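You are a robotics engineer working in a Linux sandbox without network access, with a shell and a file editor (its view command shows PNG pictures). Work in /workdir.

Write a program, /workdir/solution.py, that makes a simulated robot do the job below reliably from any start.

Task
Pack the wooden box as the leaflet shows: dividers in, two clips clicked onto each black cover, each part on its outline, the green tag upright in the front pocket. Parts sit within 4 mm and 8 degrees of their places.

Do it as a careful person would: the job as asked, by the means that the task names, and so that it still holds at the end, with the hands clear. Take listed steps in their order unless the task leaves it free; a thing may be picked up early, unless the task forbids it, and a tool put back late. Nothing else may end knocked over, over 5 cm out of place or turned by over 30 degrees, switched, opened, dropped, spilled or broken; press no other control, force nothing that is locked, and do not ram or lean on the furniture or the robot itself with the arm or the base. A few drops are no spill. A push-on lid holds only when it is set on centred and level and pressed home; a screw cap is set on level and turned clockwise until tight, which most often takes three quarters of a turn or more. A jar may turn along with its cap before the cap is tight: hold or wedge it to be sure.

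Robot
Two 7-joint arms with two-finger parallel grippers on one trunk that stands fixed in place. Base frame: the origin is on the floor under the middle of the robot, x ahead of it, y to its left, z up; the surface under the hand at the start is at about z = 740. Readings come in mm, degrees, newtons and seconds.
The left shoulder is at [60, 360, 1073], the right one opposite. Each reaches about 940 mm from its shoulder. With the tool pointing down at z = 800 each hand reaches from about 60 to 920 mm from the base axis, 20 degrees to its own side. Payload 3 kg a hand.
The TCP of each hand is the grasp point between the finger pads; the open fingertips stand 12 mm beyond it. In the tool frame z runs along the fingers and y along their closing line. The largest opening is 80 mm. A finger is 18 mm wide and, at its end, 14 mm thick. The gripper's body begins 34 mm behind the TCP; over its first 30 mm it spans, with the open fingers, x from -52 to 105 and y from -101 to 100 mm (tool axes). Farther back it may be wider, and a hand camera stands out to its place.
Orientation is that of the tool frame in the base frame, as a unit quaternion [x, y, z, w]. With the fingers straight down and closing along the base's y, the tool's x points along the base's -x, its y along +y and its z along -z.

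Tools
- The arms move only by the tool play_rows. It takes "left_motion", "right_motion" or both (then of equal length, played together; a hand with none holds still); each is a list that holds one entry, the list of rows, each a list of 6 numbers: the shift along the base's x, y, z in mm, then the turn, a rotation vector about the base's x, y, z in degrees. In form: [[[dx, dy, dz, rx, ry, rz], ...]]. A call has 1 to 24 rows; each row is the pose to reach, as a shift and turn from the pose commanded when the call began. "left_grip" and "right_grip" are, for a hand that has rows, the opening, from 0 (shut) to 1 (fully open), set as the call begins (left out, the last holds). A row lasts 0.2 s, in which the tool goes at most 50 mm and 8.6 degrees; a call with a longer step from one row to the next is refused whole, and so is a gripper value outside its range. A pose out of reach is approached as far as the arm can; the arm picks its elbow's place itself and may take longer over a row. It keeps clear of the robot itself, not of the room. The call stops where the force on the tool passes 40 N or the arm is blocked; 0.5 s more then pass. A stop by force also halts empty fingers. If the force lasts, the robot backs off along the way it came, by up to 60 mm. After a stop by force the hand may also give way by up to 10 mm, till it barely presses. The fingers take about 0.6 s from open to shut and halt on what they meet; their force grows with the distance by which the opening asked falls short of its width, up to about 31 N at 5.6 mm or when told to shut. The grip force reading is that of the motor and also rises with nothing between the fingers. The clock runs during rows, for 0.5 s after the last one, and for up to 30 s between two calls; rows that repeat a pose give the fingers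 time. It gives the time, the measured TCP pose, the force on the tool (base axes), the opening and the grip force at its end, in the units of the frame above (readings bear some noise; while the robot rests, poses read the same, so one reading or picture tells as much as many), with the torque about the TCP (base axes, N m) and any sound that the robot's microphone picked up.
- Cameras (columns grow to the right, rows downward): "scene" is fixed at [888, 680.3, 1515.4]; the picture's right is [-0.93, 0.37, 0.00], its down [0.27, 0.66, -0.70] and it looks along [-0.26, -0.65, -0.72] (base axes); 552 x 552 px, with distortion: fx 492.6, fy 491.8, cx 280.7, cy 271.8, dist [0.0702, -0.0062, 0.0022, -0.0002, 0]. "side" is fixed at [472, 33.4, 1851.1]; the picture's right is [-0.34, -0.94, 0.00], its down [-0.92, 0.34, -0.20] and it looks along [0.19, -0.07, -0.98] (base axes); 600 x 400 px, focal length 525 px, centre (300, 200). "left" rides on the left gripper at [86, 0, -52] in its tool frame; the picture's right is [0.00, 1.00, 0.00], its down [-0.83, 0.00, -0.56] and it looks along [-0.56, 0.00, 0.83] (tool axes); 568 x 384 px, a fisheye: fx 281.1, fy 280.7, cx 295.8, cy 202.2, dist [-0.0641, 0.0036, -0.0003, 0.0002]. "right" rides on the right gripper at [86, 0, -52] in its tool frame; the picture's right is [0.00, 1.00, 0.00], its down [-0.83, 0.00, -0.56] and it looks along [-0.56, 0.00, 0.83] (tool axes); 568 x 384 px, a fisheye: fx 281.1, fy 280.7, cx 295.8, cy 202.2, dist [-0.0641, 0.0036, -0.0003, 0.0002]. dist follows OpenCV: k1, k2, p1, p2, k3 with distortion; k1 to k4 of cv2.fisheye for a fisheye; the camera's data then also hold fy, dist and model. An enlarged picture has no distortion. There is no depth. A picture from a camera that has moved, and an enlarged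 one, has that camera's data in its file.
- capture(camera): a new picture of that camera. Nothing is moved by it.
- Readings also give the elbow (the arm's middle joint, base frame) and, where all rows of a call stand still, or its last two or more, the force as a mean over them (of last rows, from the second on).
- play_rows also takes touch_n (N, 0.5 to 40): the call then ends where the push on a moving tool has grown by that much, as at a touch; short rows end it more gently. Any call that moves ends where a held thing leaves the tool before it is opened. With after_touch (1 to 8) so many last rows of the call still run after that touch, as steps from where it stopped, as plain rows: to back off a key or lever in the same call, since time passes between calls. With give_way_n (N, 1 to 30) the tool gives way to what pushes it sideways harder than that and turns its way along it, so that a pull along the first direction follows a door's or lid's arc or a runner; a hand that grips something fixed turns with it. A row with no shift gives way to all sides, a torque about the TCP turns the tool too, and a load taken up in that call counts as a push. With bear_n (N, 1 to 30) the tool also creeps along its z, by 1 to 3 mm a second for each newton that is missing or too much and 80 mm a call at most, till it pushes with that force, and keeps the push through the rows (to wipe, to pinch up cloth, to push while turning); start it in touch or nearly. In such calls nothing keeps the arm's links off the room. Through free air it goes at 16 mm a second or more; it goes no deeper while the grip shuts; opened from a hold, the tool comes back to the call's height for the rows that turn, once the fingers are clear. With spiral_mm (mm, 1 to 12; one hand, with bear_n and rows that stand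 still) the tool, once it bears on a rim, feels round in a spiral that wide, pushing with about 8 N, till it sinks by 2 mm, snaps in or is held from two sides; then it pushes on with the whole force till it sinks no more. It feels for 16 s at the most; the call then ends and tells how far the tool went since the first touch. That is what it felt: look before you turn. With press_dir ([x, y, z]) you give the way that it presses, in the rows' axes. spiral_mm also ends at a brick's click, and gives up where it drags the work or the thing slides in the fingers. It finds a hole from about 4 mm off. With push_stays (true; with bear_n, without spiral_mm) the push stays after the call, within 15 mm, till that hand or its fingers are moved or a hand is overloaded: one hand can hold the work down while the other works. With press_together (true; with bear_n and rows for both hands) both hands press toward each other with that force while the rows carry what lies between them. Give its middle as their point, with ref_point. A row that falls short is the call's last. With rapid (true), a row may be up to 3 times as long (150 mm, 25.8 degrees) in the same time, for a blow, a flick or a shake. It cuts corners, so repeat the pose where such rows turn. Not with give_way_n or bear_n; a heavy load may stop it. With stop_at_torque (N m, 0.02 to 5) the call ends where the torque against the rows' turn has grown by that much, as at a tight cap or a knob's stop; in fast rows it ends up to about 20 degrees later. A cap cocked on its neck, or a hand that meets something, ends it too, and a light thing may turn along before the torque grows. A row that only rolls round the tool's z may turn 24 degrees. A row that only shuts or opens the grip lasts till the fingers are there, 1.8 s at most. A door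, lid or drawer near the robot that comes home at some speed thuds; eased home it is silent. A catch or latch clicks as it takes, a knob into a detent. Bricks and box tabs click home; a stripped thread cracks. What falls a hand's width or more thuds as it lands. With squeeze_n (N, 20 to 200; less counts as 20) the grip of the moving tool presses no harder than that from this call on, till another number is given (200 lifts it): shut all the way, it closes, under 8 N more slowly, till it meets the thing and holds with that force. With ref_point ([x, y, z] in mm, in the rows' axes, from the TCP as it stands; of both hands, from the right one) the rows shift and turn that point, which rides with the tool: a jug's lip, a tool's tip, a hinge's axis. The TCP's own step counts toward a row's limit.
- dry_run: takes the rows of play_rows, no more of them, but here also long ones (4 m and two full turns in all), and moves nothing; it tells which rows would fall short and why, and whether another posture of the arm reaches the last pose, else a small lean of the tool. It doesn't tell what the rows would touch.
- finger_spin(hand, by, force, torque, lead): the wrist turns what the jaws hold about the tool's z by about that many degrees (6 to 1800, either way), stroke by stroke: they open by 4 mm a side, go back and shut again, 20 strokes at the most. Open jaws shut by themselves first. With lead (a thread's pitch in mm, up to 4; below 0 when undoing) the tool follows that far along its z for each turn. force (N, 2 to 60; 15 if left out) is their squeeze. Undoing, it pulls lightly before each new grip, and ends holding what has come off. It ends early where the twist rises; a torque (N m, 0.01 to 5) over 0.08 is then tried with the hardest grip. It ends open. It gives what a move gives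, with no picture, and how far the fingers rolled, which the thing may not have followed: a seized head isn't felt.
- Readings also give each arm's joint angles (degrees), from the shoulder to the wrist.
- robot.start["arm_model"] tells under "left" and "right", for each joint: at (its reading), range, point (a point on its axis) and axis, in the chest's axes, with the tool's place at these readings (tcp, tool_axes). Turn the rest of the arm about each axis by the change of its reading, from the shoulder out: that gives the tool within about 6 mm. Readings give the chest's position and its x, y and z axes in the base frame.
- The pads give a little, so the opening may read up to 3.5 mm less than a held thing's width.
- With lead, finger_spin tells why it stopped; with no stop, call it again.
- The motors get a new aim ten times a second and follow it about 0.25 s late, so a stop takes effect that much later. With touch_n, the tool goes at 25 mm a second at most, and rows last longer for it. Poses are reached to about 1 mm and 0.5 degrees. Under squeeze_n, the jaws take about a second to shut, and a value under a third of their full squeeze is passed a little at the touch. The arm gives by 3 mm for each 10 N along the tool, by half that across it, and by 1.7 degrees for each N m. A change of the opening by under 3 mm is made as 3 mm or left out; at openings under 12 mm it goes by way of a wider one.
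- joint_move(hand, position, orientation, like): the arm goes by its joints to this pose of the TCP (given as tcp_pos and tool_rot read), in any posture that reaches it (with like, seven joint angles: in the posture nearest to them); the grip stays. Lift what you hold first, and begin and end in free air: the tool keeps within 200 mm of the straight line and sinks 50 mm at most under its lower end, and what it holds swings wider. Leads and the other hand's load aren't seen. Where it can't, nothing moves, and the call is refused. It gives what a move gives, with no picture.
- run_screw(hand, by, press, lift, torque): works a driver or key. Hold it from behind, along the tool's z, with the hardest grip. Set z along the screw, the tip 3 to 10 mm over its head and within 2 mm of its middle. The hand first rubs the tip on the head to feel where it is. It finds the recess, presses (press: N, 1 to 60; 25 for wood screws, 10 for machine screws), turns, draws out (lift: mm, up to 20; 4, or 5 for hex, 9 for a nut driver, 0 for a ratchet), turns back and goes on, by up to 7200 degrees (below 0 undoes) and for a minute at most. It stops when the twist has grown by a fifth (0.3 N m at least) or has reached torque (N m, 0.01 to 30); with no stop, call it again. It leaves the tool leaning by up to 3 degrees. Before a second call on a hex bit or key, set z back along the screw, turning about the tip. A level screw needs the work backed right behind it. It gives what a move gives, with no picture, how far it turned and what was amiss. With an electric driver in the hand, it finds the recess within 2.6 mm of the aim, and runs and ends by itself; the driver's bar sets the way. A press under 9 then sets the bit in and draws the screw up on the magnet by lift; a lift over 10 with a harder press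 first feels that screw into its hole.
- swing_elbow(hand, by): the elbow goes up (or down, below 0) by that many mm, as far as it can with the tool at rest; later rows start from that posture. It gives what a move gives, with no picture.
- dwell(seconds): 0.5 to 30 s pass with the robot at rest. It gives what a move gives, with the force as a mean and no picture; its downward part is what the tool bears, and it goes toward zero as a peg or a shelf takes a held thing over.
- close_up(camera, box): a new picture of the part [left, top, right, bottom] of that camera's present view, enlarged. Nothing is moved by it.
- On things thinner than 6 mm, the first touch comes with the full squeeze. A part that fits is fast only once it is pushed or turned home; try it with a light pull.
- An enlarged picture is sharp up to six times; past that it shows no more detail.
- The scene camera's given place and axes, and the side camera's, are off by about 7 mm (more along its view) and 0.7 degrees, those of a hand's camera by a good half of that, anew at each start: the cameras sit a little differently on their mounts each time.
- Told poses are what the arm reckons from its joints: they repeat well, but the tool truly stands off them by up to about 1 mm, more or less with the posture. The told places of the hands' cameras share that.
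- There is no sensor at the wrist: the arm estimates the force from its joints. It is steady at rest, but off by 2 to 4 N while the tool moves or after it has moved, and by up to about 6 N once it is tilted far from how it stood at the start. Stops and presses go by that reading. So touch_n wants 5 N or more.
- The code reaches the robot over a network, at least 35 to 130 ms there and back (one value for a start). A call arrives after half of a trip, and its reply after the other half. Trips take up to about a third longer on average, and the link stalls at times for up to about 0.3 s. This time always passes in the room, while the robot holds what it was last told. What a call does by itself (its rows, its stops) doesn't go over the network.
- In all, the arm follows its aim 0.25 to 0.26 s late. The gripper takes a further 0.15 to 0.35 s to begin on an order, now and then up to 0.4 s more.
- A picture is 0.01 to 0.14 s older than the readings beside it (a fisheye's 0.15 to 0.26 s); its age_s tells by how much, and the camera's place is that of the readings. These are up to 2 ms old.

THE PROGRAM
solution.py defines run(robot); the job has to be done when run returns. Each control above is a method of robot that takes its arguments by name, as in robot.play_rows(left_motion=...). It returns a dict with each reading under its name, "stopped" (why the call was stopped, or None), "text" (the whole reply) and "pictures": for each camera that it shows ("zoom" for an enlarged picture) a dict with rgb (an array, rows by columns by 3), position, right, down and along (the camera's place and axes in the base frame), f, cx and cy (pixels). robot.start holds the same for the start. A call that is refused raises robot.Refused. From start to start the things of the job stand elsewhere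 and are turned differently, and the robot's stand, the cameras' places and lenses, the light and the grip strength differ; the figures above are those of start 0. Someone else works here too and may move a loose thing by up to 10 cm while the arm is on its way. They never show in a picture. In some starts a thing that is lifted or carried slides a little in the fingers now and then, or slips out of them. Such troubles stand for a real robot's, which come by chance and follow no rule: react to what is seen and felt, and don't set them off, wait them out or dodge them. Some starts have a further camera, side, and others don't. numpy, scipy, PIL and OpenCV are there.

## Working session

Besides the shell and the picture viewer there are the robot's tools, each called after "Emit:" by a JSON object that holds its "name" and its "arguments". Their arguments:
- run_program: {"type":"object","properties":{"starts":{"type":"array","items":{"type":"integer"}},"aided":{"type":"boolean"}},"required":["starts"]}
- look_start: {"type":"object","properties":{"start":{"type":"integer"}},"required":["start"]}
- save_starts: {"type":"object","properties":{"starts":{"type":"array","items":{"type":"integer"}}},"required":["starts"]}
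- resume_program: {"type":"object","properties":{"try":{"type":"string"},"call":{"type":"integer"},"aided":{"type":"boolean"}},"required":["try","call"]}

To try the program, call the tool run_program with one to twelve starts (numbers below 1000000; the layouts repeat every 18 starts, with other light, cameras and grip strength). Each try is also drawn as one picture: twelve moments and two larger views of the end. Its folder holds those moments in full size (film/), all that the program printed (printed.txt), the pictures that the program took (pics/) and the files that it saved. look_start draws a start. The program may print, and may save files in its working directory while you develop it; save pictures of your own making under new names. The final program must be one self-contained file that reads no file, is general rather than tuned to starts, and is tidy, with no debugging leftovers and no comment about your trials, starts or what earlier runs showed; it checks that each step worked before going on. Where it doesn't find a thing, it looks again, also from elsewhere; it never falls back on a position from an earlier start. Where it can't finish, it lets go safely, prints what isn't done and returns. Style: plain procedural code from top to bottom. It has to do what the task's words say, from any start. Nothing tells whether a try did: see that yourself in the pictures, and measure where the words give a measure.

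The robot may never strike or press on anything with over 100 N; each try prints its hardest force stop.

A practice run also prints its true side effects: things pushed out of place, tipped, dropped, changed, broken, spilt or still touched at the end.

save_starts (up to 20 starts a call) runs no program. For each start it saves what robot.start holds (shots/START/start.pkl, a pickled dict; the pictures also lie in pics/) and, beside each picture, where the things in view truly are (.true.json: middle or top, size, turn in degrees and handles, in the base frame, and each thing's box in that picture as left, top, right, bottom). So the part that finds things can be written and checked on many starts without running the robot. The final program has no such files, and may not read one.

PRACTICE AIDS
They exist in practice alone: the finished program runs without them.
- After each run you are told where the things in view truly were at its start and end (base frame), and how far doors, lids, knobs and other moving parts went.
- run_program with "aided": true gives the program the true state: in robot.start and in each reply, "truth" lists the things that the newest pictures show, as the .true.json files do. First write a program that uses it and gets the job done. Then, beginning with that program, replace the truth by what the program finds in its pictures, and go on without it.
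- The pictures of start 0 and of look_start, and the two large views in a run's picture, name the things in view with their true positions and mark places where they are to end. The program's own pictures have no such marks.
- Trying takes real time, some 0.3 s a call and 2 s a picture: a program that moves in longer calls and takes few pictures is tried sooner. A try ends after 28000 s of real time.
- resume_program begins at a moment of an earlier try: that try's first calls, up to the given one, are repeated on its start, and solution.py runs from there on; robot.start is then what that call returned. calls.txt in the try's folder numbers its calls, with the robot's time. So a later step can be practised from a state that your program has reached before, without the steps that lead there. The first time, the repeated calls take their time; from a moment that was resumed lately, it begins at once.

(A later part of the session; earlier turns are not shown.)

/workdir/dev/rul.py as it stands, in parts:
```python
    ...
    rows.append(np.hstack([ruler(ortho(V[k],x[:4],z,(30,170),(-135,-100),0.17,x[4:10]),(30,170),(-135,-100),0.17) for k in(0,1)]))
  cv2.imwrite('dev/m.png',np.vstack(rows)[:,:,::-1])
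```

Emit:
{"name": "run_program", "arguments": {"starts": [168,169,170,171,172,173,174,175,176,177,178,179]}}

```text
start 168: the program ran to its end; ended at 972 s after 575 calls; force stops 0; side effects: none; picture: runs/034_start168/film.png
truly, at the start (base frame, mm): wooden set box middle [730.0, 60.0, 769.0], turned -96.0 degrees; long divider middle [745.0, 280.0, 769.0], turned 0.0 degrees; short divider middle [745.0, 370.0, 769.0], turned 0.0 degrees; short divider middle [745.0, 325.0, 769.0], turned 0.0 degrees; black trim cover middle [653.0, -228.0, 747.0], turned -82.0 degrees; grey pull cup middle [496.0, 28.0, 755.0], turned -5.0 degrees; silver switch bezel middle [535.0, -245.0, 748.0], turned 133.0 degrees; black trim cover middle [824.0, -170.0, 747.0], turned -100.0 degrees; grey pull cup middle [768.0, -303.0, 755.0], turned -135.0 degrees; silver switch bezel middle [815.0, -403.0, 748.0], turned 104.0 degrees; green lot tag middle [835.0, 455.0, 778.0], turned -90.0 degrees; white cover clip middle [599.0, 344.0, 752.0], turned -3.0 degrees; white cover clip middle [526.0, 399.0, 752.0], turned -106.0 degrees; white cover clip middle [706.0, 487.0, 752.0], turned -108.0 degrees; white cover clip middle [755.0, 460.0, 752.0], turned -84.0 degrees; blue stock tote middle [720.0, 650.0, 777.0], turned -90.0 degrees
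truly, at the end (base frame, mm): wooden set box middle [730.0, 59.0, 769.0], turned -96.0 degrees; long divider middle [734.0, 59.0, 773.0], turned -96.0 degrees; short divider middle [739.0, 107.0, 773.0], turned -6.0 degrees; short divider middle [730.0, 10.0, 773.0], turned -6.0 degrees; black trim cover middle [690.0, 160.0, 757.0], turned 84.0 degrees; grey pull cup middle [789.0, 53.0, 765.0], turned 84.0 degrees; silver switch bezel middle [670.0, -30.0, 758.0], turned 84.0 degrees; black trim cover middle [798.0, 149.0, 757.0], turned -95.0 degrees; grey pull cup middle [680.0, 65.0, 765.0], turned -96.0 degrees; silver switch bezel middle [780.0, -41.0, 758.0], turned -96.0 degrees; green lot tag middle [603.0, -14.0, 792.0], turned -96.0 degrees; white cover clip middle [713.0, 158.0, 771.0], turned -26.0 degrees; white cover clip middle [666.0, 162.0, 771.0], turned 98.0 degrees; white cover clip middle [822.0, 147.0, 771.0], turned 157.0 degrees; white cover clip middle [774.0, 151.0, 771.0], turned -112.0 degrees; blue stock tote middle [720.0, -550.0, 777.0], turned -90.0 degrees
The box is packed.

start 169: the program ran to its end; ended at 1062 s after 649 calls; force stops 0; side effects: none; picture: runs/034_start169/film.png
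truly, at the start (base frame, mm): wooden set box middle [706.0, -24.0, 769.0], turned -94.0 degrees; long divider middle [695.0, 230.0, 769.0], turned 0.0 degrees; short divider middle [695.0, 320.0, 769.0], turned 0.0 degrees; short divider middle [695.0, 275.0, 769.0], turned 0.0 degrees; black trim cover middle [571.0, -250.0, 747.0], turned -89.0 degrees; grey pull cup middle [489.0, -86.0, 755.0], turned -173.0 degrees; silver switch bezel middle [552.0, -335.0, 748.0], turned -60.0 degrees; black trim cover middle [768.0, -235.0, 747.0], turned -88.0 degrees; grey pull cup middle [592.0, -440.0, 755.0], turned -70.0 degrees; silver switch bezel middle [689.0, -343.0, 748.0], turned -102.0 degrees; green lot tag middle [785.0, 405.0, 778.0], turned -90.0 degrees; white cover clip middle [437.0, 352.0, 752.0], turned -86.0 degrees; white cover clip middle [560.0, 426.0, 752.0], turned -176.0 degrees; white cover clip middle [550.0, 331.0, 752.0], turned -64.0 degrees; white cover clip middle [628.0, 427.0, 752.0], turned -84.0 degrees
truly, at the end (base frame, mm): wooden set box middle [707.0, -23.0, 769.0], turned -94.0 degrees; long divider middle [711.0, -23.0, 773.0], turned -94.0 degrees; short divider middle [715.0, 25.0, 773.0], turned -4.0 degrees; short divider middle [709.0, -72.0, 773.0], turned -4.0 degrees; black trim cover middle [663.0, 76.0, 757.0], turned -94.0 degrees; grey pull cup middle [656.0, -19.0, 765.0], turned 86.0 degrees; silver switch bezel middle [651.0, -115.0, 758.0], turned -94.0 degrees; black trim cover middle [773.0, 70.0, 757.0], turned 86.0 degrees; grey pull cup middle [766.0, -26.0, 765.0], turned -94.0 degrees; silver switch bezel middle [760.0, -123.0, 758.0], turned -94.0 degrees; green lot tag middle [583.0, -100.0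, 792.0], turned -94.0 degrees; white cover clip middle [796.0, 68.0, 771.0], turned -120.0 degrees; white cover clip middle [687.0, 75.0, 771.0], turned 120.0 degrees; white cover clip middle [639.0, 78.0, 771.0], turned -98.0 degrees; white cover clip middle [749.0, 71.0, 771.0], turned -173.0 degrees; blue stock tote middle [670.0, 600.0, 777.0], turned -90.0 degrees
The box is packed.

start 170: the program ran to its end; ended at 1147 s after 674 calls; force stops 0; side effects: none; picture: runs/034_start170/film.png
truly, at the start (base frame, mm): wooden set box middle [640.0, -80.0, 769.0], turned -16.0 degrees; long divider middle [695.0, 130.0, 769.0], turned 0.0 degrees; short divider middle [695.0, 220.0, 769.0], turned 0.0 degrees; short divider middle [695.0, 175.0, 769.0], turned 0.0 degrees; black trim cover middle [604.0, -335.0, 747.0], turned -87.0 degrees; grey pull cup middle [436.0, -345.0, 755.0], turned 32.0 degrees; silver switch bezel middle [769.0, -572.0, 748.0], turned -97.0 degrees; black trim cover middle [810.0, -311.0, 747.0], turned -99.0 degrees; grey pull cup middle [534.0, -543.0, 755.0], turned 148.0 degrees; silver switch bezel middle [898.0, -493.0, 748.0], turned 65.0 degrees; green lot tag middle [785.0, 305.0, 778.0], turned -90.0 degrees; white cover clip middle [463.0, 253.0, 752.0], turned -104.0 degrees; white cover clip middle [555.0, 321.0, 752.0], turned -81.0 degrees; white cover clip middle [574.0, 268.0, 752.0], turned -15.0 degrees; white cover clip middle [851.0, 198.0, 752.0], turned -114.0 degrees
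truly, at the end (base frame, mm): wooden set box middle [640.0, -80.0, 769.0], turned -16.0 degrees; long divider middle [642.0, -75.0, 773.0], turned -16.0 degrees; short divider middle [596.0, -61.0, 773.0], turned -106.0 degrees; short divider middle [688.0, -89.0, 773.0], turned -106.0 degrees; black trim cover middle [535.0, -100.0, 757.0], turned -17.0 degrees; grey pull cup middle [657.0, -22.0, 765.0], turned -16.0 degrees; silver switch bezel middle [718.0, -155.0, 758.0], turned -17.0 degrees; black trim cover middle [563.0, 6.0, 757.0], turned -18.0 degrees; grey pull cup middle [626.0, -128.0, 765.0], turned 163.0 degrees; silver switch bezel middle [749.0, -49.0, 758.0], turned 164.0 degrees; green lot tag middle [688.0, -217.0, 792.0], turned 164.0 degrees; white cover clip middle [571.0, 28.0, 771.0], turned -91.0 degrees; white cover clip middle [528.0, -123.0, 771.0], turned -129.0 degrees; white cover clip middle [542.0, -78.0, 771.0], turned -133.0 degrees; white cover clip middle [556.0, -17.0, 771.0], turned -174.0 degrees; blue stock tote middle [670.0, 500.0, 777.0], turned -90.0 degrees
The box is packed.

start 171: the program ran to its end; ended at 1015 s after 642 calls; force stops 0; side effects: none; picture: runs/034_start171/film.png
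truly, at the start (base frame, mm): wooden set box middle [692.0, -100.0, 769.0], turned -95.0 degrees; long divider middle [695.0, 130.0, 769.0], turned 0.0 degrees; short divider middle [695.0, 220.0, 769.0], turned 0.0 degrees; short divider middle [695.0, 175.0, 769.0], turned 0.0 degrees; black trim cover middle [575.0, -358.0, 747.0], turned -92.0 degrees; grey pull cup middle [479.0, -182.0, 755.0], turned 47.0 degrees; silver switch bezel middle [475.0, -531.0, 748.0], turned -78.0 degrees; black trim cover middle [708.0, -348.0, 747.0], turned -71.0 degrees; grey pull cup middle [485.0, -292.0, 755.0], turned -179.0 degrees; silver switch bezel middle [842.0, -425.0, 748.0], turned -114.0 degrees; green lot tag middle [785.0, 305.0, 778.0], turned -90.0 degrees; white cover clip middle [554.0, 301.0, 752.0], turned -74.0 degrees; white cover clip middle [491.0, 252.0, 752.0], turned -55.0 degrees; white cover clip middle [661.0, 286.0, 752.0], turned -178.0 degrees; white cover clip middle [710.0, 281.0, 752.0], turned -94.0 degrees
truly, at the end (base frame, mm): wooden set box middle [692.0, -100.0, 769.0], turned -95.0 degrees; long divider middle [697.0, -100.0, 773.0], turned -95.0 degrees; short divider middle [702.0, -53.0, 773.0], turned -5.0 degrees; short divider middle [693.0, -148.0, 773.0], turned -5.0 degrees; black trim cover middle [651.0, -1.0, 757.0], turned -95.0 degrees; grey pull cup middle [750.0, -105.0, 765.0], turned -95.0 degrees; silver switch bezel middle [634.0, -190.0, 758.0], turned -95.0 degrees; black trim cover middle [759.0, -10.0, 757.0], turned -95.0 degrees; grey pull cup middle [642.0, -96.0, 765.0], turned 85.0 degrees; silver switch bezel middle [743.0, -200.0, 758.0], turned -95.0 degrees; green lot tag middle [567.0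, -174.0, 792.0], turned 84.0 degrees; white cover clip middle [675.0, -3.0, 771.0], turned -107.0 degrees; white cover clip middle [627.0, 1.0, 771.0], turned -83.0 degrees; white cover clip middle [736.0, -8.0, 771.0], turned -166.0 degrees; white cover clip middle [783.0, -13.0, 771.0], turned -94.0 degrees; blue stock tote middle [670.0, 500.0, 777.0], turned -90.0 degrees
The box is packed.

start 172: the program ran to its end; ended at 969 s after 602 calls; force stops 0; side effects: none; picture: runs/034_start172/film.png
truly, at the start (base frame, mm): wooden set box middle [718.0, -39.0, 769.0], turned -89.0 degrees; long divider middle [695.0, 180.0, 769.0], turned 0.0 degrees; short divider middle [695.0, 270.0, 769.0], turned 0.0 degrees; short divider middle [695.0, 225.0, 769.0], turned 0.0 degrees; black trim cover middle [466.0, -237.0, 747.0], turned -122.0 degrees; grey pull cup middle [886.0, -345.0, 755.0], turned 131.0 degrees; silver switch bezel middle [506.0, -511.0, 748.0], turned -112.0 degrees; black trim cover middle [709.0, -328.0, 747.0], turned -102.0 degrees; grey pull cup middle [726.0, -411.0, 755.0], turned -92.0 degrees; silver switch bezel middle [455.0, -358.0, 748.0], turned 116.0 degrees; green lot tag middle [785.0, 355.0, 778.0], turned -90.0 degrees; white cover clip middle [588.0, 390.0, 752.0], turned -69.0 degrees; white cover clip middle [627.0, 335.0, 752.0], turned -117.0 degrees; white cover clip middle [550.0, 302.0, 752.0], turned 139.0 degrees; white cover clip middle [844.0, 244.0, 752.0], turned -64.0 degrees
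truly, at the end (base frame, mm): wooden set box middle [718.0, -39.0, 769.0], turned -89.0 degrees; long divider middle [722.0, -39.0, 773.0], turned -89.0 degrees; short divider middle [722.0, 9.0, 773.0], turned 1.0 degrees; short divider middle [723.0, -88.0, 773.0], turned 1.0 degrees; black trim cover middle [666.0, 54.0, 757.0], turned 91.0 degrees; grey pull cup middle [778.0, -38.0, 765.0], turned 91.0 degrees; silver switch bezel middle [778.0, -134.0, 758.0], turned -89.0 degrees; black trim cover middle [776.0, 57.0, 757.0], turned 91.0 degrees; grey pull cup middle [668.0, -40.0, 765.0], turned -89.0 degrees; silver switch bezel middle [669.0, -135.0, 758.0], turned 90.0 degrees; green lot tag middle [601.0, -125.0, 792.0], turned 91.0 degrees; white cover clip middle [752.0, 57.0, 771.0], turned -140.0 degrees; white cover clip middle [690.0, 55.0, 771.0], turned -29.0 degrees; white cover clip middle [642.0, 54.0, 771.0], turned 113.0 degrees; white cover clip middle [800.0, 58.0, 771.0], turned -93.0 degrees; blue stock tote middle [670.0, 550.0, 777.0], turned -90.0 degrees
The box is packed.

start 173: the program ran to its end; ended at 887 s after 563 calls; force stops 0; side effects: none; picture: runs/034_start173/film.png
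truly, at the start (base frame, mm): wooden set box middle [577.0, -40.0, 769.0], turned -179.0 degrees; long divider middle [695.0, 130.0, 769.0], turned 0.0 degrees; short divider middle [695.0, 220.0, 769.0], turned 0.0 degrees; short divider middle [695.0, 175.0, 769.0], turned 0.0 degrees; black trim cover middle [618.0, -327.0, 747.0], turned -92.0 degrees; grey pull cup middle [587.0, -432.0, 755.0], turned 45.0 degrees; silver switch bezel middle [670.0, -214.0, 748.0], turned 87.0 degrees; black trim cover middle [778.0, -298.0, 747.0], turned -71.0 degrees; grey pull cup middle [825.0, -474.0, 755.0], turned 140.0 degrees; silver switch bezel middle [506.0, -317.0, 748.0], turned -2.0 degrees; green lot tag middle [785.0, 305.0, 778.0], turned -90.0 degrees; white cover clip middle [603.0, 346.0, 752.0], turned -69.0 degrees; white cover clip middle [520.0, 283.0, 752.0], turned -47.0 degrees; white cover clip middle [544.0, 241.0, 752.0], turned -104.0 degrees; white cover clip middle [728.0, 313.0, 752.0], turned -44.0 degrees
truly, at the end (base frame, mm): wooden set box middle [577.0, -40.0, 769.0], turned -178.0 degrees; long divider middle [577.0, -45.0, 773.0], turned 2.0 degrees; short divider middle [625.0, -42.0, 773.0], turned -88.0 degrees; short divider middle [529.0, -47.0, 773.0], turned -88.0 degrees; black trim cover middle [671.0, 14.0, 757.0], turned 2.0 degrees; grey pull cup middle [576.0, 10.0, 765.0], turned -178.0 degrees; silver switch bezel middle [484.0, -103.0, 758.0], turned 1.0 degrees; black trim cover middle [674.0, -95.0, 757.0], turned 2.0 degrees; grey pull cup middle [579.0, -99.0, 765.0], turned -178.0 degrees; silver switch bezel middle [480.0, 9.0, 758.0], turned 1.0 degrees; green lot tag middle [488.0, 76.0, 792.0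], turned -179.0 degrees; white cover clip middle [674.0, -71.0, 771.0], turned 130.0 degrees; white cover clip middle [671.0, 38.0, 771.0], turned -69.0 degrees; white cover clip middle [672.0, -10.0, 771.0], turned 155.0 degrees; white cover clip middle [675.0, -119.0, 771.0], turned 31.0 degrees; blue stock tote middle [670.0, 500.0, 777.0], turned -90.0 degrees
The box is packed.

start 174: the program ran to its end; ended at 973 s after 597 calls; force stops 0; side effects: none; picture: runs/034_start174/film.png
truly, at the start (base frame, mm): wooden set box middle [642.0, 7.0, 769.0], turned -87.0 degrees; long divider middle [695.0, 230.0, 769.0], turned 0.0 degrees; short divider middle [695.0, 320.0, 769.0], turned 0.0 degrees; short divider middle [695.0, 275.0, 769.0], turned 0.0 degrees; black trim cover middle [521.0, -244.0, 747.0], turned -63.0 degrees; grey pull cup middle [826.0, -275.0, 755.0], turned 13.0 degrees; silver switch bezel middle [878.0, -406.0, 748.0], turned -121.0 degrees; black trim cover middle [665.0, -227.0, 747.0], turned -126.0 degrees; grey pull cup middle [725.0, -328.0, 755.0], turned 100.0 degrees; silver switch bezel middle [580.0, -458.0, 748.0], turned -60.0 degrees; green lot tag middle [785.0, 405.0, 778.0], turned -90.0 degrees; white cover clip middle [422.0, 311.0, 752.0], turned -70.0 degrees; white cover clip middle [480.0, 347.0, 752.0], turned -83.0 degrees; white cover clip middle [687.0, 417.0, 752.0], turned -108.0 degrees; white cover clip middle [600.0, 388.0, 752.0], turned -95.0 degrees
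truly, at the end (base frame, mm): wooden set box middle [641.0, 7.0, 769.0], turned -87.0 degrees; long divider middle [645.0, 7.0, 773.0], turned -87.0 degrees; short divider middle [643.0, 55.0, 773.0], turned 3.0 degrees; short divider middle [647.0, -41.0, 773.0], turned 3.0 degrees; black trim cover middle [586.0, 100.0, 757.0], turned -87.0 degrees; grey pull cup middle [700.0, 9.0, 765.0], turned -87.0 degrees; silver switch bezel middle [706.0, -86.0, 758.0], turned -87.0 degrees; black trim cover middle [695.0, 104.0, 757.0], turned 93.0 degrees; grey pull cup middle [591.0, 4.0, 765.0], turned 93.0 degrees; silver switch bezel middle [596.0, -91.0, 758.0], turned 93.0 degrees; green lot tag middle [529.0, -83.0, 792.0], turned 93.0 degrees; white cover clip middle [719.0, 106.0, 771.0], turned -99.0 degrees; white cover clip middle [562.0, 98.0, 771.0], turned -102.0 degrees; white cover clip middle [671.0, 103.0, 771.0], turned -99.0 degrees; white cover clip middle [610.0, 101.0, 771.0], turned -32.0 degrees; blue stock tote middle [670.0, -600.0, 777.0], turned -90.0 degrees
The box is packed.

start 175: the program ran to its end; ended at 1171 s after 672 calls; force stops 0; side effects: none; picture: runs/034_start175/film.png
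truly, at the start (base frame, mm): wooden set box middle [664.0, -85.0, 769.0], turned -97.0 degrees; long divider middle [695.0, 130.0, 769.0], turned 0.0 degrees; short divider middle [695.0, 220.0, 769.0], turned 0.0 degrees; short divider middle [695.0, 175.0, 769.0], turned 0.0 degrees; black trim cover middle [573.0, -320.0, 747.0], turned -99.0 degrees; grey pull cup middle [677.0, -441.0, 755.0], turned -97.0 degrees; silver switch bezel middle [438.0, -456.0, 748.0], turned -101.0 degrees; black trim cover middle [709.0, -331.0, 747.0], turned -101.0 degrees; grey pull cup middle [818.0, -401.0, 755.0], turned 89.0 degrees; silver switch bezel middle [808.0, -509.0, 748.0], turned 65.0 degrees; green lot tag middle [785.0, 305.0, 778.0], turned -90.0 degrees; white cover clip middle [546.0, 178.0, 752.0], turned -50.0 degrees; white cover clip middle [659.0, 345.0, 752.0], turned 6.0 degrees; white cover clip middle [578.0, 334.0, 752.0], turned -96.0 degrees; white cover clip middle [643.0, 287.0, 752.0], turned -71.0 degrees
truly, at the end (base frame, mm): wooden set box middle [663.0, -85.0, 769.0], turned -97.0 degrees; long divider middle [667.0, -86.0, 773.0], turned -97.0 degrees; short divider middle [673.0, -38.0, 773.0], turned -7.0 degrees; short divider middle [662.0, -134.0, 773.0], turned -6.0 degrees; black trim cover middle [624.0, 17.0, 757.0], turned 83.0 degrees; grey pull cup middle [722.0, -92.0, 765.0], turned -97.0 degrees; silver switch bezel middle [712.0, -187.0, 758.0], turned -97.0 degrees; black trim cover middle [733.0, 3.0, 757.0], turned -96.0 degrees; grey pull cup middle [613.0, -80.0, 765.0], turned 83.0 degrees; silver switch bezel middle [603.0, -174.0, 758.0], turned 84.0 degrees; green lot tag middle [536.0, -155.0,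 792.0], turned 83.0 degrees; white cover clip middle [709.0, 6.0, 771.0], turned -85.0 degrees; white cover clip middle [756.0, 1.0, 771.0], turned -96.0 degrees; white cover clip middle [648.0, 14.0, 771.0], turned 54.0 degrees; white cover clip middle [600.0, 20.0, 771.0], turned -151.0 degrees; blue stock tote middle [670.0, 500.0, 777.0], turned -90.0 degrees
The box is packed.

start 176: the program ran to its end; ended at 1044 s after 598 calls; force stops 0; side effects: none; picture: runs/034_start176/film.png
truly, at the start (base frame, mm): wooden set box middle [678.0, 86.0, 769.0], turned -94.0 degrees; long divider middle [695.0, 330.0, 769.0], turned 0.0 degrees; short divider middle [695.0, 420.0, 769.0], turned 0.0 degrees; short divider middle [695.0, 375.0, 769.0], turned 0.0 degrees; black trim cover middle [529.0, -155.0, 747.0], turned -99.0 degrees; grey pull cup middle [473.0, 93.0, 755.0], turned 21.0 degrees; silver switch bezel middle [567.0, -257.0, 748.0], turned -60.0 degrees; black trim cover middle [742.0, -141.0, 747.0], turned -94.0 degrees; grey pull cup middle [897.0, -232.0, 755.0], turned -54.0 degrees; silver switch bezel middle [735.0, -225.0, 748.0], turned -119.0 degrees; green lot tag middle [785.0, 505.0, 778.0], turned -90.0 degrees; white cover clip middle [525.0, 448.0, 752.0], turned -118.0 degrees; white cover clip middle [531.0, 408.0, 752.0], turned -99.0 degrees; white cover clip middle [690.0, 521.0, 752.0], turned -91.0 degrees; white cover clip middle [734.0, 515.0, 752.0], turned -73.0 degrees; blue stock tote middle [670.0, -500.0, 777.0], turned -90.0 degrees
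truly, at the end (base frame, mm): wooden set box middle [679.0, 90.0, 769.0], turned -94.0 degrees; long divider middle [683.0, 90.0, 773.0], turned -94.0 degrees; short divider middle [680.0, 42.0, 773.0], turned -4.0 degrees; short divider middle [686.0, 137.0, 773.0], turned -4.0 degrees; black trim cover middle [635.0, 189.0, 757.0], turned -94.0 degrees; grey pull cup middle [628.0, 94.0, 765.0], turned 86.0 degrees; silver switch bezel middle [622.0, -1.0, 758.0], turned -94.0 degrees; black trim cover middle [742.0, 181.0, 757.0], turned 85.0 degrees; grey pull cup middle [738.0, 83.0, 765.0], turned -95.0 degrees; silver switch bezel middle [733.0, -9.0, 758.0], turned -94.0 degrees; green lot tag middle [555.0, 13.0, 792.0], turned -94.0 degrees; white cover clip middle [659.0, 187.0, 771.0], turned -152.0 degrees; white cover clip middle [611.0, 191.0, 771.0], turned -38.0 degrees; white cover clip middle [719.0, 183.0, 771.0], turned -78.0 degrees; white cover clip middle [766.0, 179.0, 771.0], turned -96.0 degrees; blue stock tote middle [670.0, -500.0, 777.0], turned -90.0 degrees
The box is packed.

start 177: the program ran to its end; ended at 906 s after 556 calls; force stops 0; side effects: none; picture: runs/034_start177/film.png
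truly, at the start (base frame, mm): wooden set box middle [653.0, -61.0, 769.0], turned 6.0 degrees; long divider middle [695.0, 130.0, 769.0], turned 0.0 degrees; short divider middle [695.0, 220.0, 769.0], turned 0.0 degrees; short divider middle [695.0, 175.0, 769.0], turned 0.0 degrees; black trim cover middle [593.0, -312.0, 747.0], turned -88.0 degrees; grey pull cup middle [475.0, -333.0, 755.0], turned -70.0 degrees; silver switch bezel middle [613.0, -468.0, 748.0], turned 177.0 degrees; black trim cover middle [800.0, -284.0, 747.0], turned -101.0 degrees; grey pull cup middle [868.0, -384.0, 755.0], turned 126.0 degrees; silver switch bezel middle [720.0, -475.0, 748.0], turned -94.0 degrees; green lot tag middle [785.0, 305.0, 778.0], turned -90.0 degrees; white cover clip middle [535.0, 237.0, 752.0], turned -126.0 degrees; white cover clip middle [689.0, 332.0, 752.0], turned -80.0 degrees; white cover clip middle [608.0, 324.0, 752.0], turned -67.0 degrees; white cover clip middle [699.0, 291.0, 752.0], turned -86.0 degrees; blue stock tote middle [670.0, -700.0, 777.0], turned -90.0 degrees
truly, at the end (base frame, mm): wooden set box middle [653.0, -62.0, 769.0], turned 6.0 degrees; long divider middle [653.0, -57.0, 773.0], turned -174.0 degrees; short divider middle [605.0, -62.0, 773.0], turned -84.0 degrees; short divider middle [701.0, -52.0, 773.0], turned -84.0 degrees; black trim cover middle [563.0, -123.0, 757.0], turned 7.0 degrees; grey pull cup middle [659.0, -112.0, 765.0], turned 6.0 degrees; silver switch bezel middle [754.0, -103.0, 758.0], turned -173.0 degrees; black trim cover middle [550.0, -13.0, 757.0], turned 6.0 degrees; grey pull cup middle [646.0, -2.0, 765.0], turned -174.0 degrees; silver switch bezel middle [743.0, 7.0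, 758.0], turned -174.0 degrees; green lot tag middle [750.0, -171.0, 792.0], turned -174.0 degrees; white cover clip middle [566.0, -146.0, 771.0], turned 134.0 degrees; white cover clip middle [548.0, 11.0, 771.0], turned -159.0 degrees; white cover clip middle [560.0, -99.0, 771.0], turned -49.0 degrees; white cover clip middle [553.0, -37.0, 771.0], turned -147.0 degrees; blue stock tote middle [670.0, 500.0, 777.0], turned -90.0 degrees
The box is packed.

start 178: the program ran to its end; ended at 1165 s after 650 calls; force stops 0; side effects: none; picture: runs/034_start178/film.png
truly, at the start (base frame, mm): wooden set box middle [669.0, -213.0, 769.0], turned -97.0 degrees; long divider middle [695.0, 30.0, 769.0], turned 0.0 degrees; short divider middle [695.0, 120.0, 769.0], turned 0.0 degrees; short divider middle [695.0, 75.0, 769.0], turned 0.0 degrees; black trim cover middle [607.0, -442.0, 747.0], turned -72.0 degrees; grey pull cup middle [821.0, -495.0, 755.0], turned 91.0 degrees; silver switch bezel middle [438.0, -434.0, 748.0], turned 41.0 degrees; black trim cover middle [736.0, -431.0, 747.0], turned -91.0 degrees; grey pull cup middle [581.0, -609.0, 755.0], turned -54.0 degrees; silver switch bezel middle [798.0, -606.0, 748.0], turned -137.0 degrees; green lot tag middle [785.0, 205.0, 778.0], turned -90.0 degrees; white cover clip middle [421.0, 166.0, 752.0], turned -1.0 degrees; white cover clip middle [562.0, 148.0, 752.0], turned 95.0 degrees; white cover clip middle [639.0, 240.0, 752.0], turned -95.0 degrees; white cover clip middle [725.0, 182.0, 752.0], turned -11.0 degrees
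truly, at the end (base frame, mm): wooden set box middle [669.0, -213.0, 769.0], turned -97.0 degrees; long divider middle [674.0, -214.0, 773.0], turned 83.0 degrees; short divider middle [668.0, -262.0, 773.0], turned -8.0 degrees; short divider middle [680.0, -166.0, 773.0], turned -7.0 degrees; black trim cover middle [631.0, -112.0, 757.0], turned -97.0 degrees; grey pull cup middle [728.0, -221.0, 765.0], turned 82.0 degrees; silver switch bezel middle [717.0, -316.0, 758.0], turned 82.0 degrees; black trim cover middle [739.0, -127.0, 757.0], turned -98.0 degrees; grey pull cup middle [619.0, -207.0, 765.0], turned -97.0 degrees; silver switch bezel middle [606.0, -301.0, 758.0], turned -98.0 degrees; green lot tag middle [541.0, -282.0, 792.0], turned -97.0 degrees; white cover clip middle [608.0, -109.0, 771.0], turned -34.0 degrees; white cover clip middle [655.0, -115.0, 771.0], turned 61.0 degrees; white cover clip middle [715.0, -123.0, 771.0], turned 172.0 degrees; white cover clip middle [763.0, -130.0, 771.0], turned 150.0 degrees; blue stock tote middle [670.0, 400.0, 777.0], turned -90.0 degrees
The box is packed.

start 179: the program ran to its end; ended at 5803 s after 2426 calls; force stops 0; side effects: none; picture: runs/034_start179/film.png
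truly, at the start (base frame, mm): wooden set box middle [585.0, -242.0, 769.0], turned -2.0 degrees; long divider middle [695.0, 30.0, 769.0], turned 0.0 degrees; short divider middle [695.0, 120.0, 769.0], turned 0.0 degrees; short divider middle [695.0, 75.0, 769.0], turned 0.0 degrees; black trim cover middle [604.0, -418.0, 747.0], turned -95.0 degrees; grey pull cup middle [473.0, -517.0, 755.0], turned 54.0 degrees; silver switch bezel middle [520.0, -653.0, 748.0], turned -9.0 degrees; black trim cover middle [759.0, -439.0, 747.0], turned -97.0 degrees; grey pull cup middle [647.0, -506.0, 755.0], turned -91.0 degrees; silver switch bezel middle [731.0, -623.0, 748.0], turned -15.0 degrees; green lot tag middle [785.0, 205.0, 778.0], turned -90.0 degrees; white cover clip middle [508.0, 131.0, 752.0], turned -78.0 degrees; white cover clip middle [536.0, 191.0, 752.0], turned 156.0 degrees; white cover clip middle [584.0, 195.0, 752.0], turned -80.0 degrees; white cover clip middle [687.0, 207.0, 752.0], turned -60.0 degrees; blue stock tote middle [670.0, -800.0, 777.0], turned -90.0 degrees
truly, at the end (base frame, mm): wooden set box middle [585.0, -242.0, 769.0], turned -2.0 degrees; long divider middle [585.0, -237.0, 773.0], turned -2.0 degrees; short divider middle [633.0, -239.0, 773.0], turned 88.0 degrees; short divider middle [537.0, -235.0, 773.0], turned 88.0 degrees; black trim cover middle [496.0, -33.0, 747.0], turned -104.0 degrees; grey pull cup middle [473.0, -517.0, 755.0], turned 54.0 degrees; silver switch bezel middle [520.0, -653.0, 748.0], turned -9.0 degrees; black trim cover middle [487.0, -289.0, 757.0], turned -2.0 degrees; grey pull cup middle [647.0, -506.0, 755.0], turned -91.0 degrees; silver switch bezel middle [731.0,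 -623.0, 748.0], turned -15.0 degrees; green lot tag middle [785.0, 205.0, 778.0], turned -90.0 degrees; white cover clip middle [486.0, -313.0, 771.0], turned -61.0 degrees; white cover clip middle [487.0, -265.0, 771.0], turned 57.0 degrees; white cover clip middle [472.0, -27.0, 761.0], turned 156.0 degrees; white cover clip middle [519.0, -39.0, 761.0], turned 151.0 degrees; blue stock tote middle [670.0, 400.0, 777.0], turned -90.0 degrees
Stopped: too many attempts have failed
Not packed: clip, cup, cup, bezel, bezel, tag
```

```bash
cd /workdir; ls runs/034_start179; ls runs/034_start179/pics | wc -l; ls runs/034_start179/pics | sed -n '1,8p'; awk 'NR%1==0' runs/034_start179/calls.txt | sed -n '300,304p'; ls runs/034_start179/pics | grep png | sed 's/.png//' | tr '\n' ' ' | cut -c1-2600
```

```text
calls.txt
film
film.png
pics
printed.txt
solution.py
1310
000_left.json
000_left.png
000_right.json
000_right.png
000_scene.json
000_scene.png
000_side.json
000_side.png
300 541.1 s play_rows
301 542.0 s play_rows
302 542.9 s play_rows
303 543.7 s play_rows
304 544.6 s play_rows
000_left 000_right 000_scene 000_side 005_left 007_left 009_left 012_left 014_left 016_left 021_right 024_right 026_right 029_right 031_right 033_right 036_zoom 038_zoom 041_zoom 043_zoom 049_zoom 052_zoom 054_zoom 057_zoom 065_zoom 075_right 097_zoom 1001_left 1007_zoom 1009_zoom 1011_zoom 1013_zoom 1018_zoom 1020_zoom 1022_zoom 1024_zoom 1029_zoom 1031_zoom 1033_zoom 1035_zoom 1040_zoom 1042_zoom 1044_zoom 1046_zoom 1067_left 1069_left 106_right 1071_left 1076_zoom 1078_zoom 1080_zoom 1082_zoom 1087_zoom 1089_zoom 1091_zoom 1093_zoom 1099_zoom 1101_zoom 1103_zoom 1105_zoom 1110_zoom 1112_zoom 1114_zoom 1116_zoom 1125_zoom 1126_right 1127_zoom 1129_zoom 1130_right 1131_zoom 1133_zoom 1134_right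 1135_zoom 1137_zoom 1149_right 1151_right 1153_right 1156_zoom 1159_zoom 1161_zoom 1163_zoom 1170_zoom 1172_zoom 1174_zoom 1176_zoom 1194_right 1196_right 1198_right 1201_zoom 1203_zoom 1205_zoom 1207_zoom 1215_zoom 1217_zoom 1219_zoom 1221_zoom 1238_left 1240_left 1242_left 1247_zoom 1249_zoom 1251_zoom 1253_zoom 1260_zoom 1262_zoom 1264_zoom 1267_zoom 1274_zoom 1276_zoom 1278_zoom 127_zoom 1280_zoom 1298_left 1300_left 1302_left 1307_zoom 1309_zoom 1311_zoom 1313_zoom 1321_zoom 1323_zoom 1325_zoom 1327_zoom 1334_zoom 1336_zoom 1338_zoom 1340_zoom 1358_left 1360_left 1362_left 1366_zoom 1368_zoom 136_right 1370_zoom 1372_zoom 1378_zoom 1380_zoom 1382_zoom 1385_zoom 1405_right 1407_right 1409_right 1412_zoom 1414_zoom 1416_zoom 1418_zoom 1425_zoom 1427_zoom 1429_zoom 1431_zoom 1451_right 1453_right 1455_right 1460_zoom 1462_zoom 1464_zoom 1466_zoom 1473_zoom 1475_zoom 1477_zoom 1479_zoom 1497_left 1499_left 1501_left 1506_zoom 1508_zoom 1510_zoom 1513_zoom 1520_zoom 1522_zoom 1524_zoom 1526_zoom 1532_zoom 1534_zoom 1536_zoom 1538_zoom 1547_zoom 1548_right 1549_zoom 1551_zoom 1552_right 1553_zoom 1555_zoom 1556_right 1557_zoom 1559_zoom 1571_right 1573_right 1575_right 1578_zoom 157_zoom 1580_zoom 1582_zoom 1584_zoom 1590_zoom 1592_zoom 1594_zoom 1596_zoom 1611_right 1613_right 1615_right 1618_zoom 1620_zoom 1622_zoom 1624_zoom 1629_zoom 1631_zoom 1633_zoom 1635_zoom 1653_left 1655_left 1657_left 165_zoom 1663_zoom 1665_zoom 1667_zoom 1669_zoom 166_right 1674_zoom 1676_zoom 1678_zoom 1680_zoom 1685_zoom 1687_zoom 1689_zoom 1691_zoom 1705_right 1707_right 1709_right 1712_zoom 1714_zoom 1716_zoom 1718_zoom 1723_zoom 1725_zoom 1727_zoom 1729_zoom 1748_left 1750_left 1752_left 1757_zoom 1759_zoom 1761_zoom 1763_zoom 1768_zoom 1770_zoom 1772_zoom 1774_zoom 1779_zoom 1781_zoom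 1783_zoom 1785_zoom 1801_left 1803_left 1805_left 180_right 1810_zoom 1812_zoom 1814_zoom 1816
```

View /workdir/runs/034_start179/film.png

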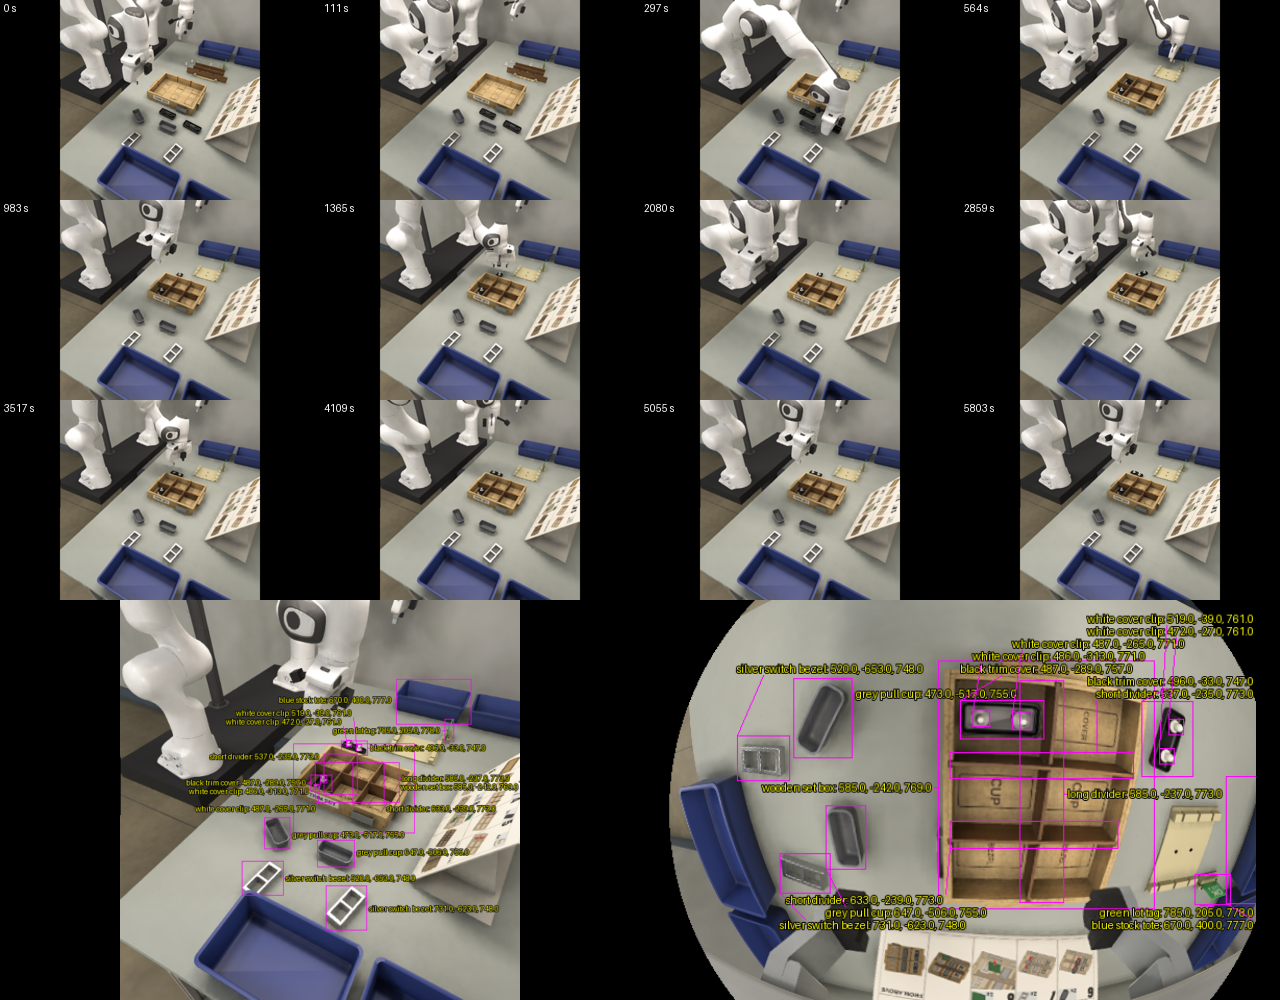

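```bash
cd /workdir; python - <<'E'
import glob,cv2,numpy as np,os
fs=sorted(glob.glob('runs/034_start179/pics/*.png'),key=lambda f:int(os.path.basename(f).split('_')[0]))
fs=[f for f in fs if 385<int(os.path.basename(f).split('_')[0])<640]
print([os.path.basename(f)[:-4] for f in fs])
ims=[]
for f in fs[:48]:
    im=cv2.imread(f); h,w=im.shape[:2]; im=im[:,(w-h)//2:(w+h)//2] if w>h else im
    im=cv2.resize((255*(im/255)**0.7).astype(np.uint8),(240,240),interpolation=cv2.INTER_AREA); cv2.putText(im,os.path.basename(f)[:-4],(2,14),0,0.5,(0,255,255)); ims.append(im)
while len(ims)%8: ims.append(ims[0]*0)
cv2.imwrite('dev/m.png',np.vstack([np.hstack(ims[i:i+8]) for i in range(0,len(ims),8)]))
E
sed -n '400,520p' runs/034_start179/calls.txt | awk '{printf "%s:%s%s ",$1,$2,($4=="play_rows"?"":"("$4")")}'
```

```text
['391_left', '393_left', '395_left', '400_zoom', '402_zoom', '404_zoom', '406_zoom', '413_zoom', '420_zoom', '421_left', '422_zoom', '423_zoom', '458_left', '459_zoom', '465_zoom', '473_zoom', '474_right', '475_zoom', '477_zoom', '478_right', '479_zoom', '481_zoom', '482_right', '483_zoom', '485_zoom', '497_right', '499_right', '501_right', '505_zoom', '507_zoom', '509_zoom', '511_zoom', '516_zoom', '518_zoom', '520_zoom', '523_zoom', '542_left', '544_left', '546_left', '551_zoom', '553_zoom', '555_zoom', '557_zoom', '563_zoom', '565_zoom', '567_zoom', '569_zoom', '574_zoom', '576_zoom', '578_zoom', '580_zoom', '586_zoom', '588_zoom', '590_zoom', '592_zoom', '613_left', '615_left', '617_left', '622_zoom', '624_zoom', '626_zoom', '629_zoom', '634_zoom', '636_zoom', '638_zoom']
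400:750.8 401:751.6 402:752.5 403:753.3 404:754.2 405:755.0 406:755.9 407:756.7 408:758.2 409:760.0 410:761.5 411:763.1 412:765.2 413:765.3(capture) 414:765.5(close_up) 415:772.5 416:774.9 417:776.0 418:781.5 419:782.4 420:782.6(close_up) 421:784.0 422:785.9 423:788.9 424:790.3 425:791.6 426:794.2 427:794.4(close_up) 428:794.6(capture) 429:794.8(close_up) 430:796.1 431:796.2(close_up) 432:796.4(capture) 433:796.6(close_up) 434:797.9 435:798.0(close_up) 436:798.2(capture) 437:798.4(close_up) 438:801.4 439:801.6(close_up) 440:802.9 441:803.9 442:805.0 443:806.0 444:809.4 445:811.3 446:812.6 447:814.4 448:815.9 449:817.5 450:821.4 451:821.5(capture) 452:823.4 453:823.5(capture) 454:825.6 455:825.8(capture) 456:836.4 457:841.1 458:841.2(close_up) 459:844.6 460:844.7(close_up) 461:848.2 462:848.3(close_up) 463:851.6 464:851.7(close_up) 465:861.2 466:865.5(joint_move) 467:866.5 468:871.0 469:871.2(close_up) 470:874.5 471:874.6(close_up) 472:878.2 473:878.3(close_up) 474:881.6 475:881.8(close_up) 476:894.5 477:898.9(joint_move) 478:901.6 479:902.6 480:908.2 481:910.3 482:911.9 483:914.0 484:915.0 485:916.1 486:917.1 487:919.4 488:920.9 489:922.3 490:924.6 491:926.4 492:930.9 493:931.0(capture) 494:932.9 495:933.1(capture) 496:935.2 497:935.3(capture) 498:950.1 499:951.2 500:956.7 501:958.0 502:958.1(close_up) 503:961.4 504:961.5(close_up) 505:965.0 506:965.2(close_up) 507:968.5 508:968.7(close_up) 509:978.8 510:983.2(joint_move) 511:984.3 512:988.8 513:989.0(close_up) 514:992.3 515:992.4(close_up) 516:995.9 517:996.0(close_up) 518:999.4 519:999.5(close_up) 520:1010.8 
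```

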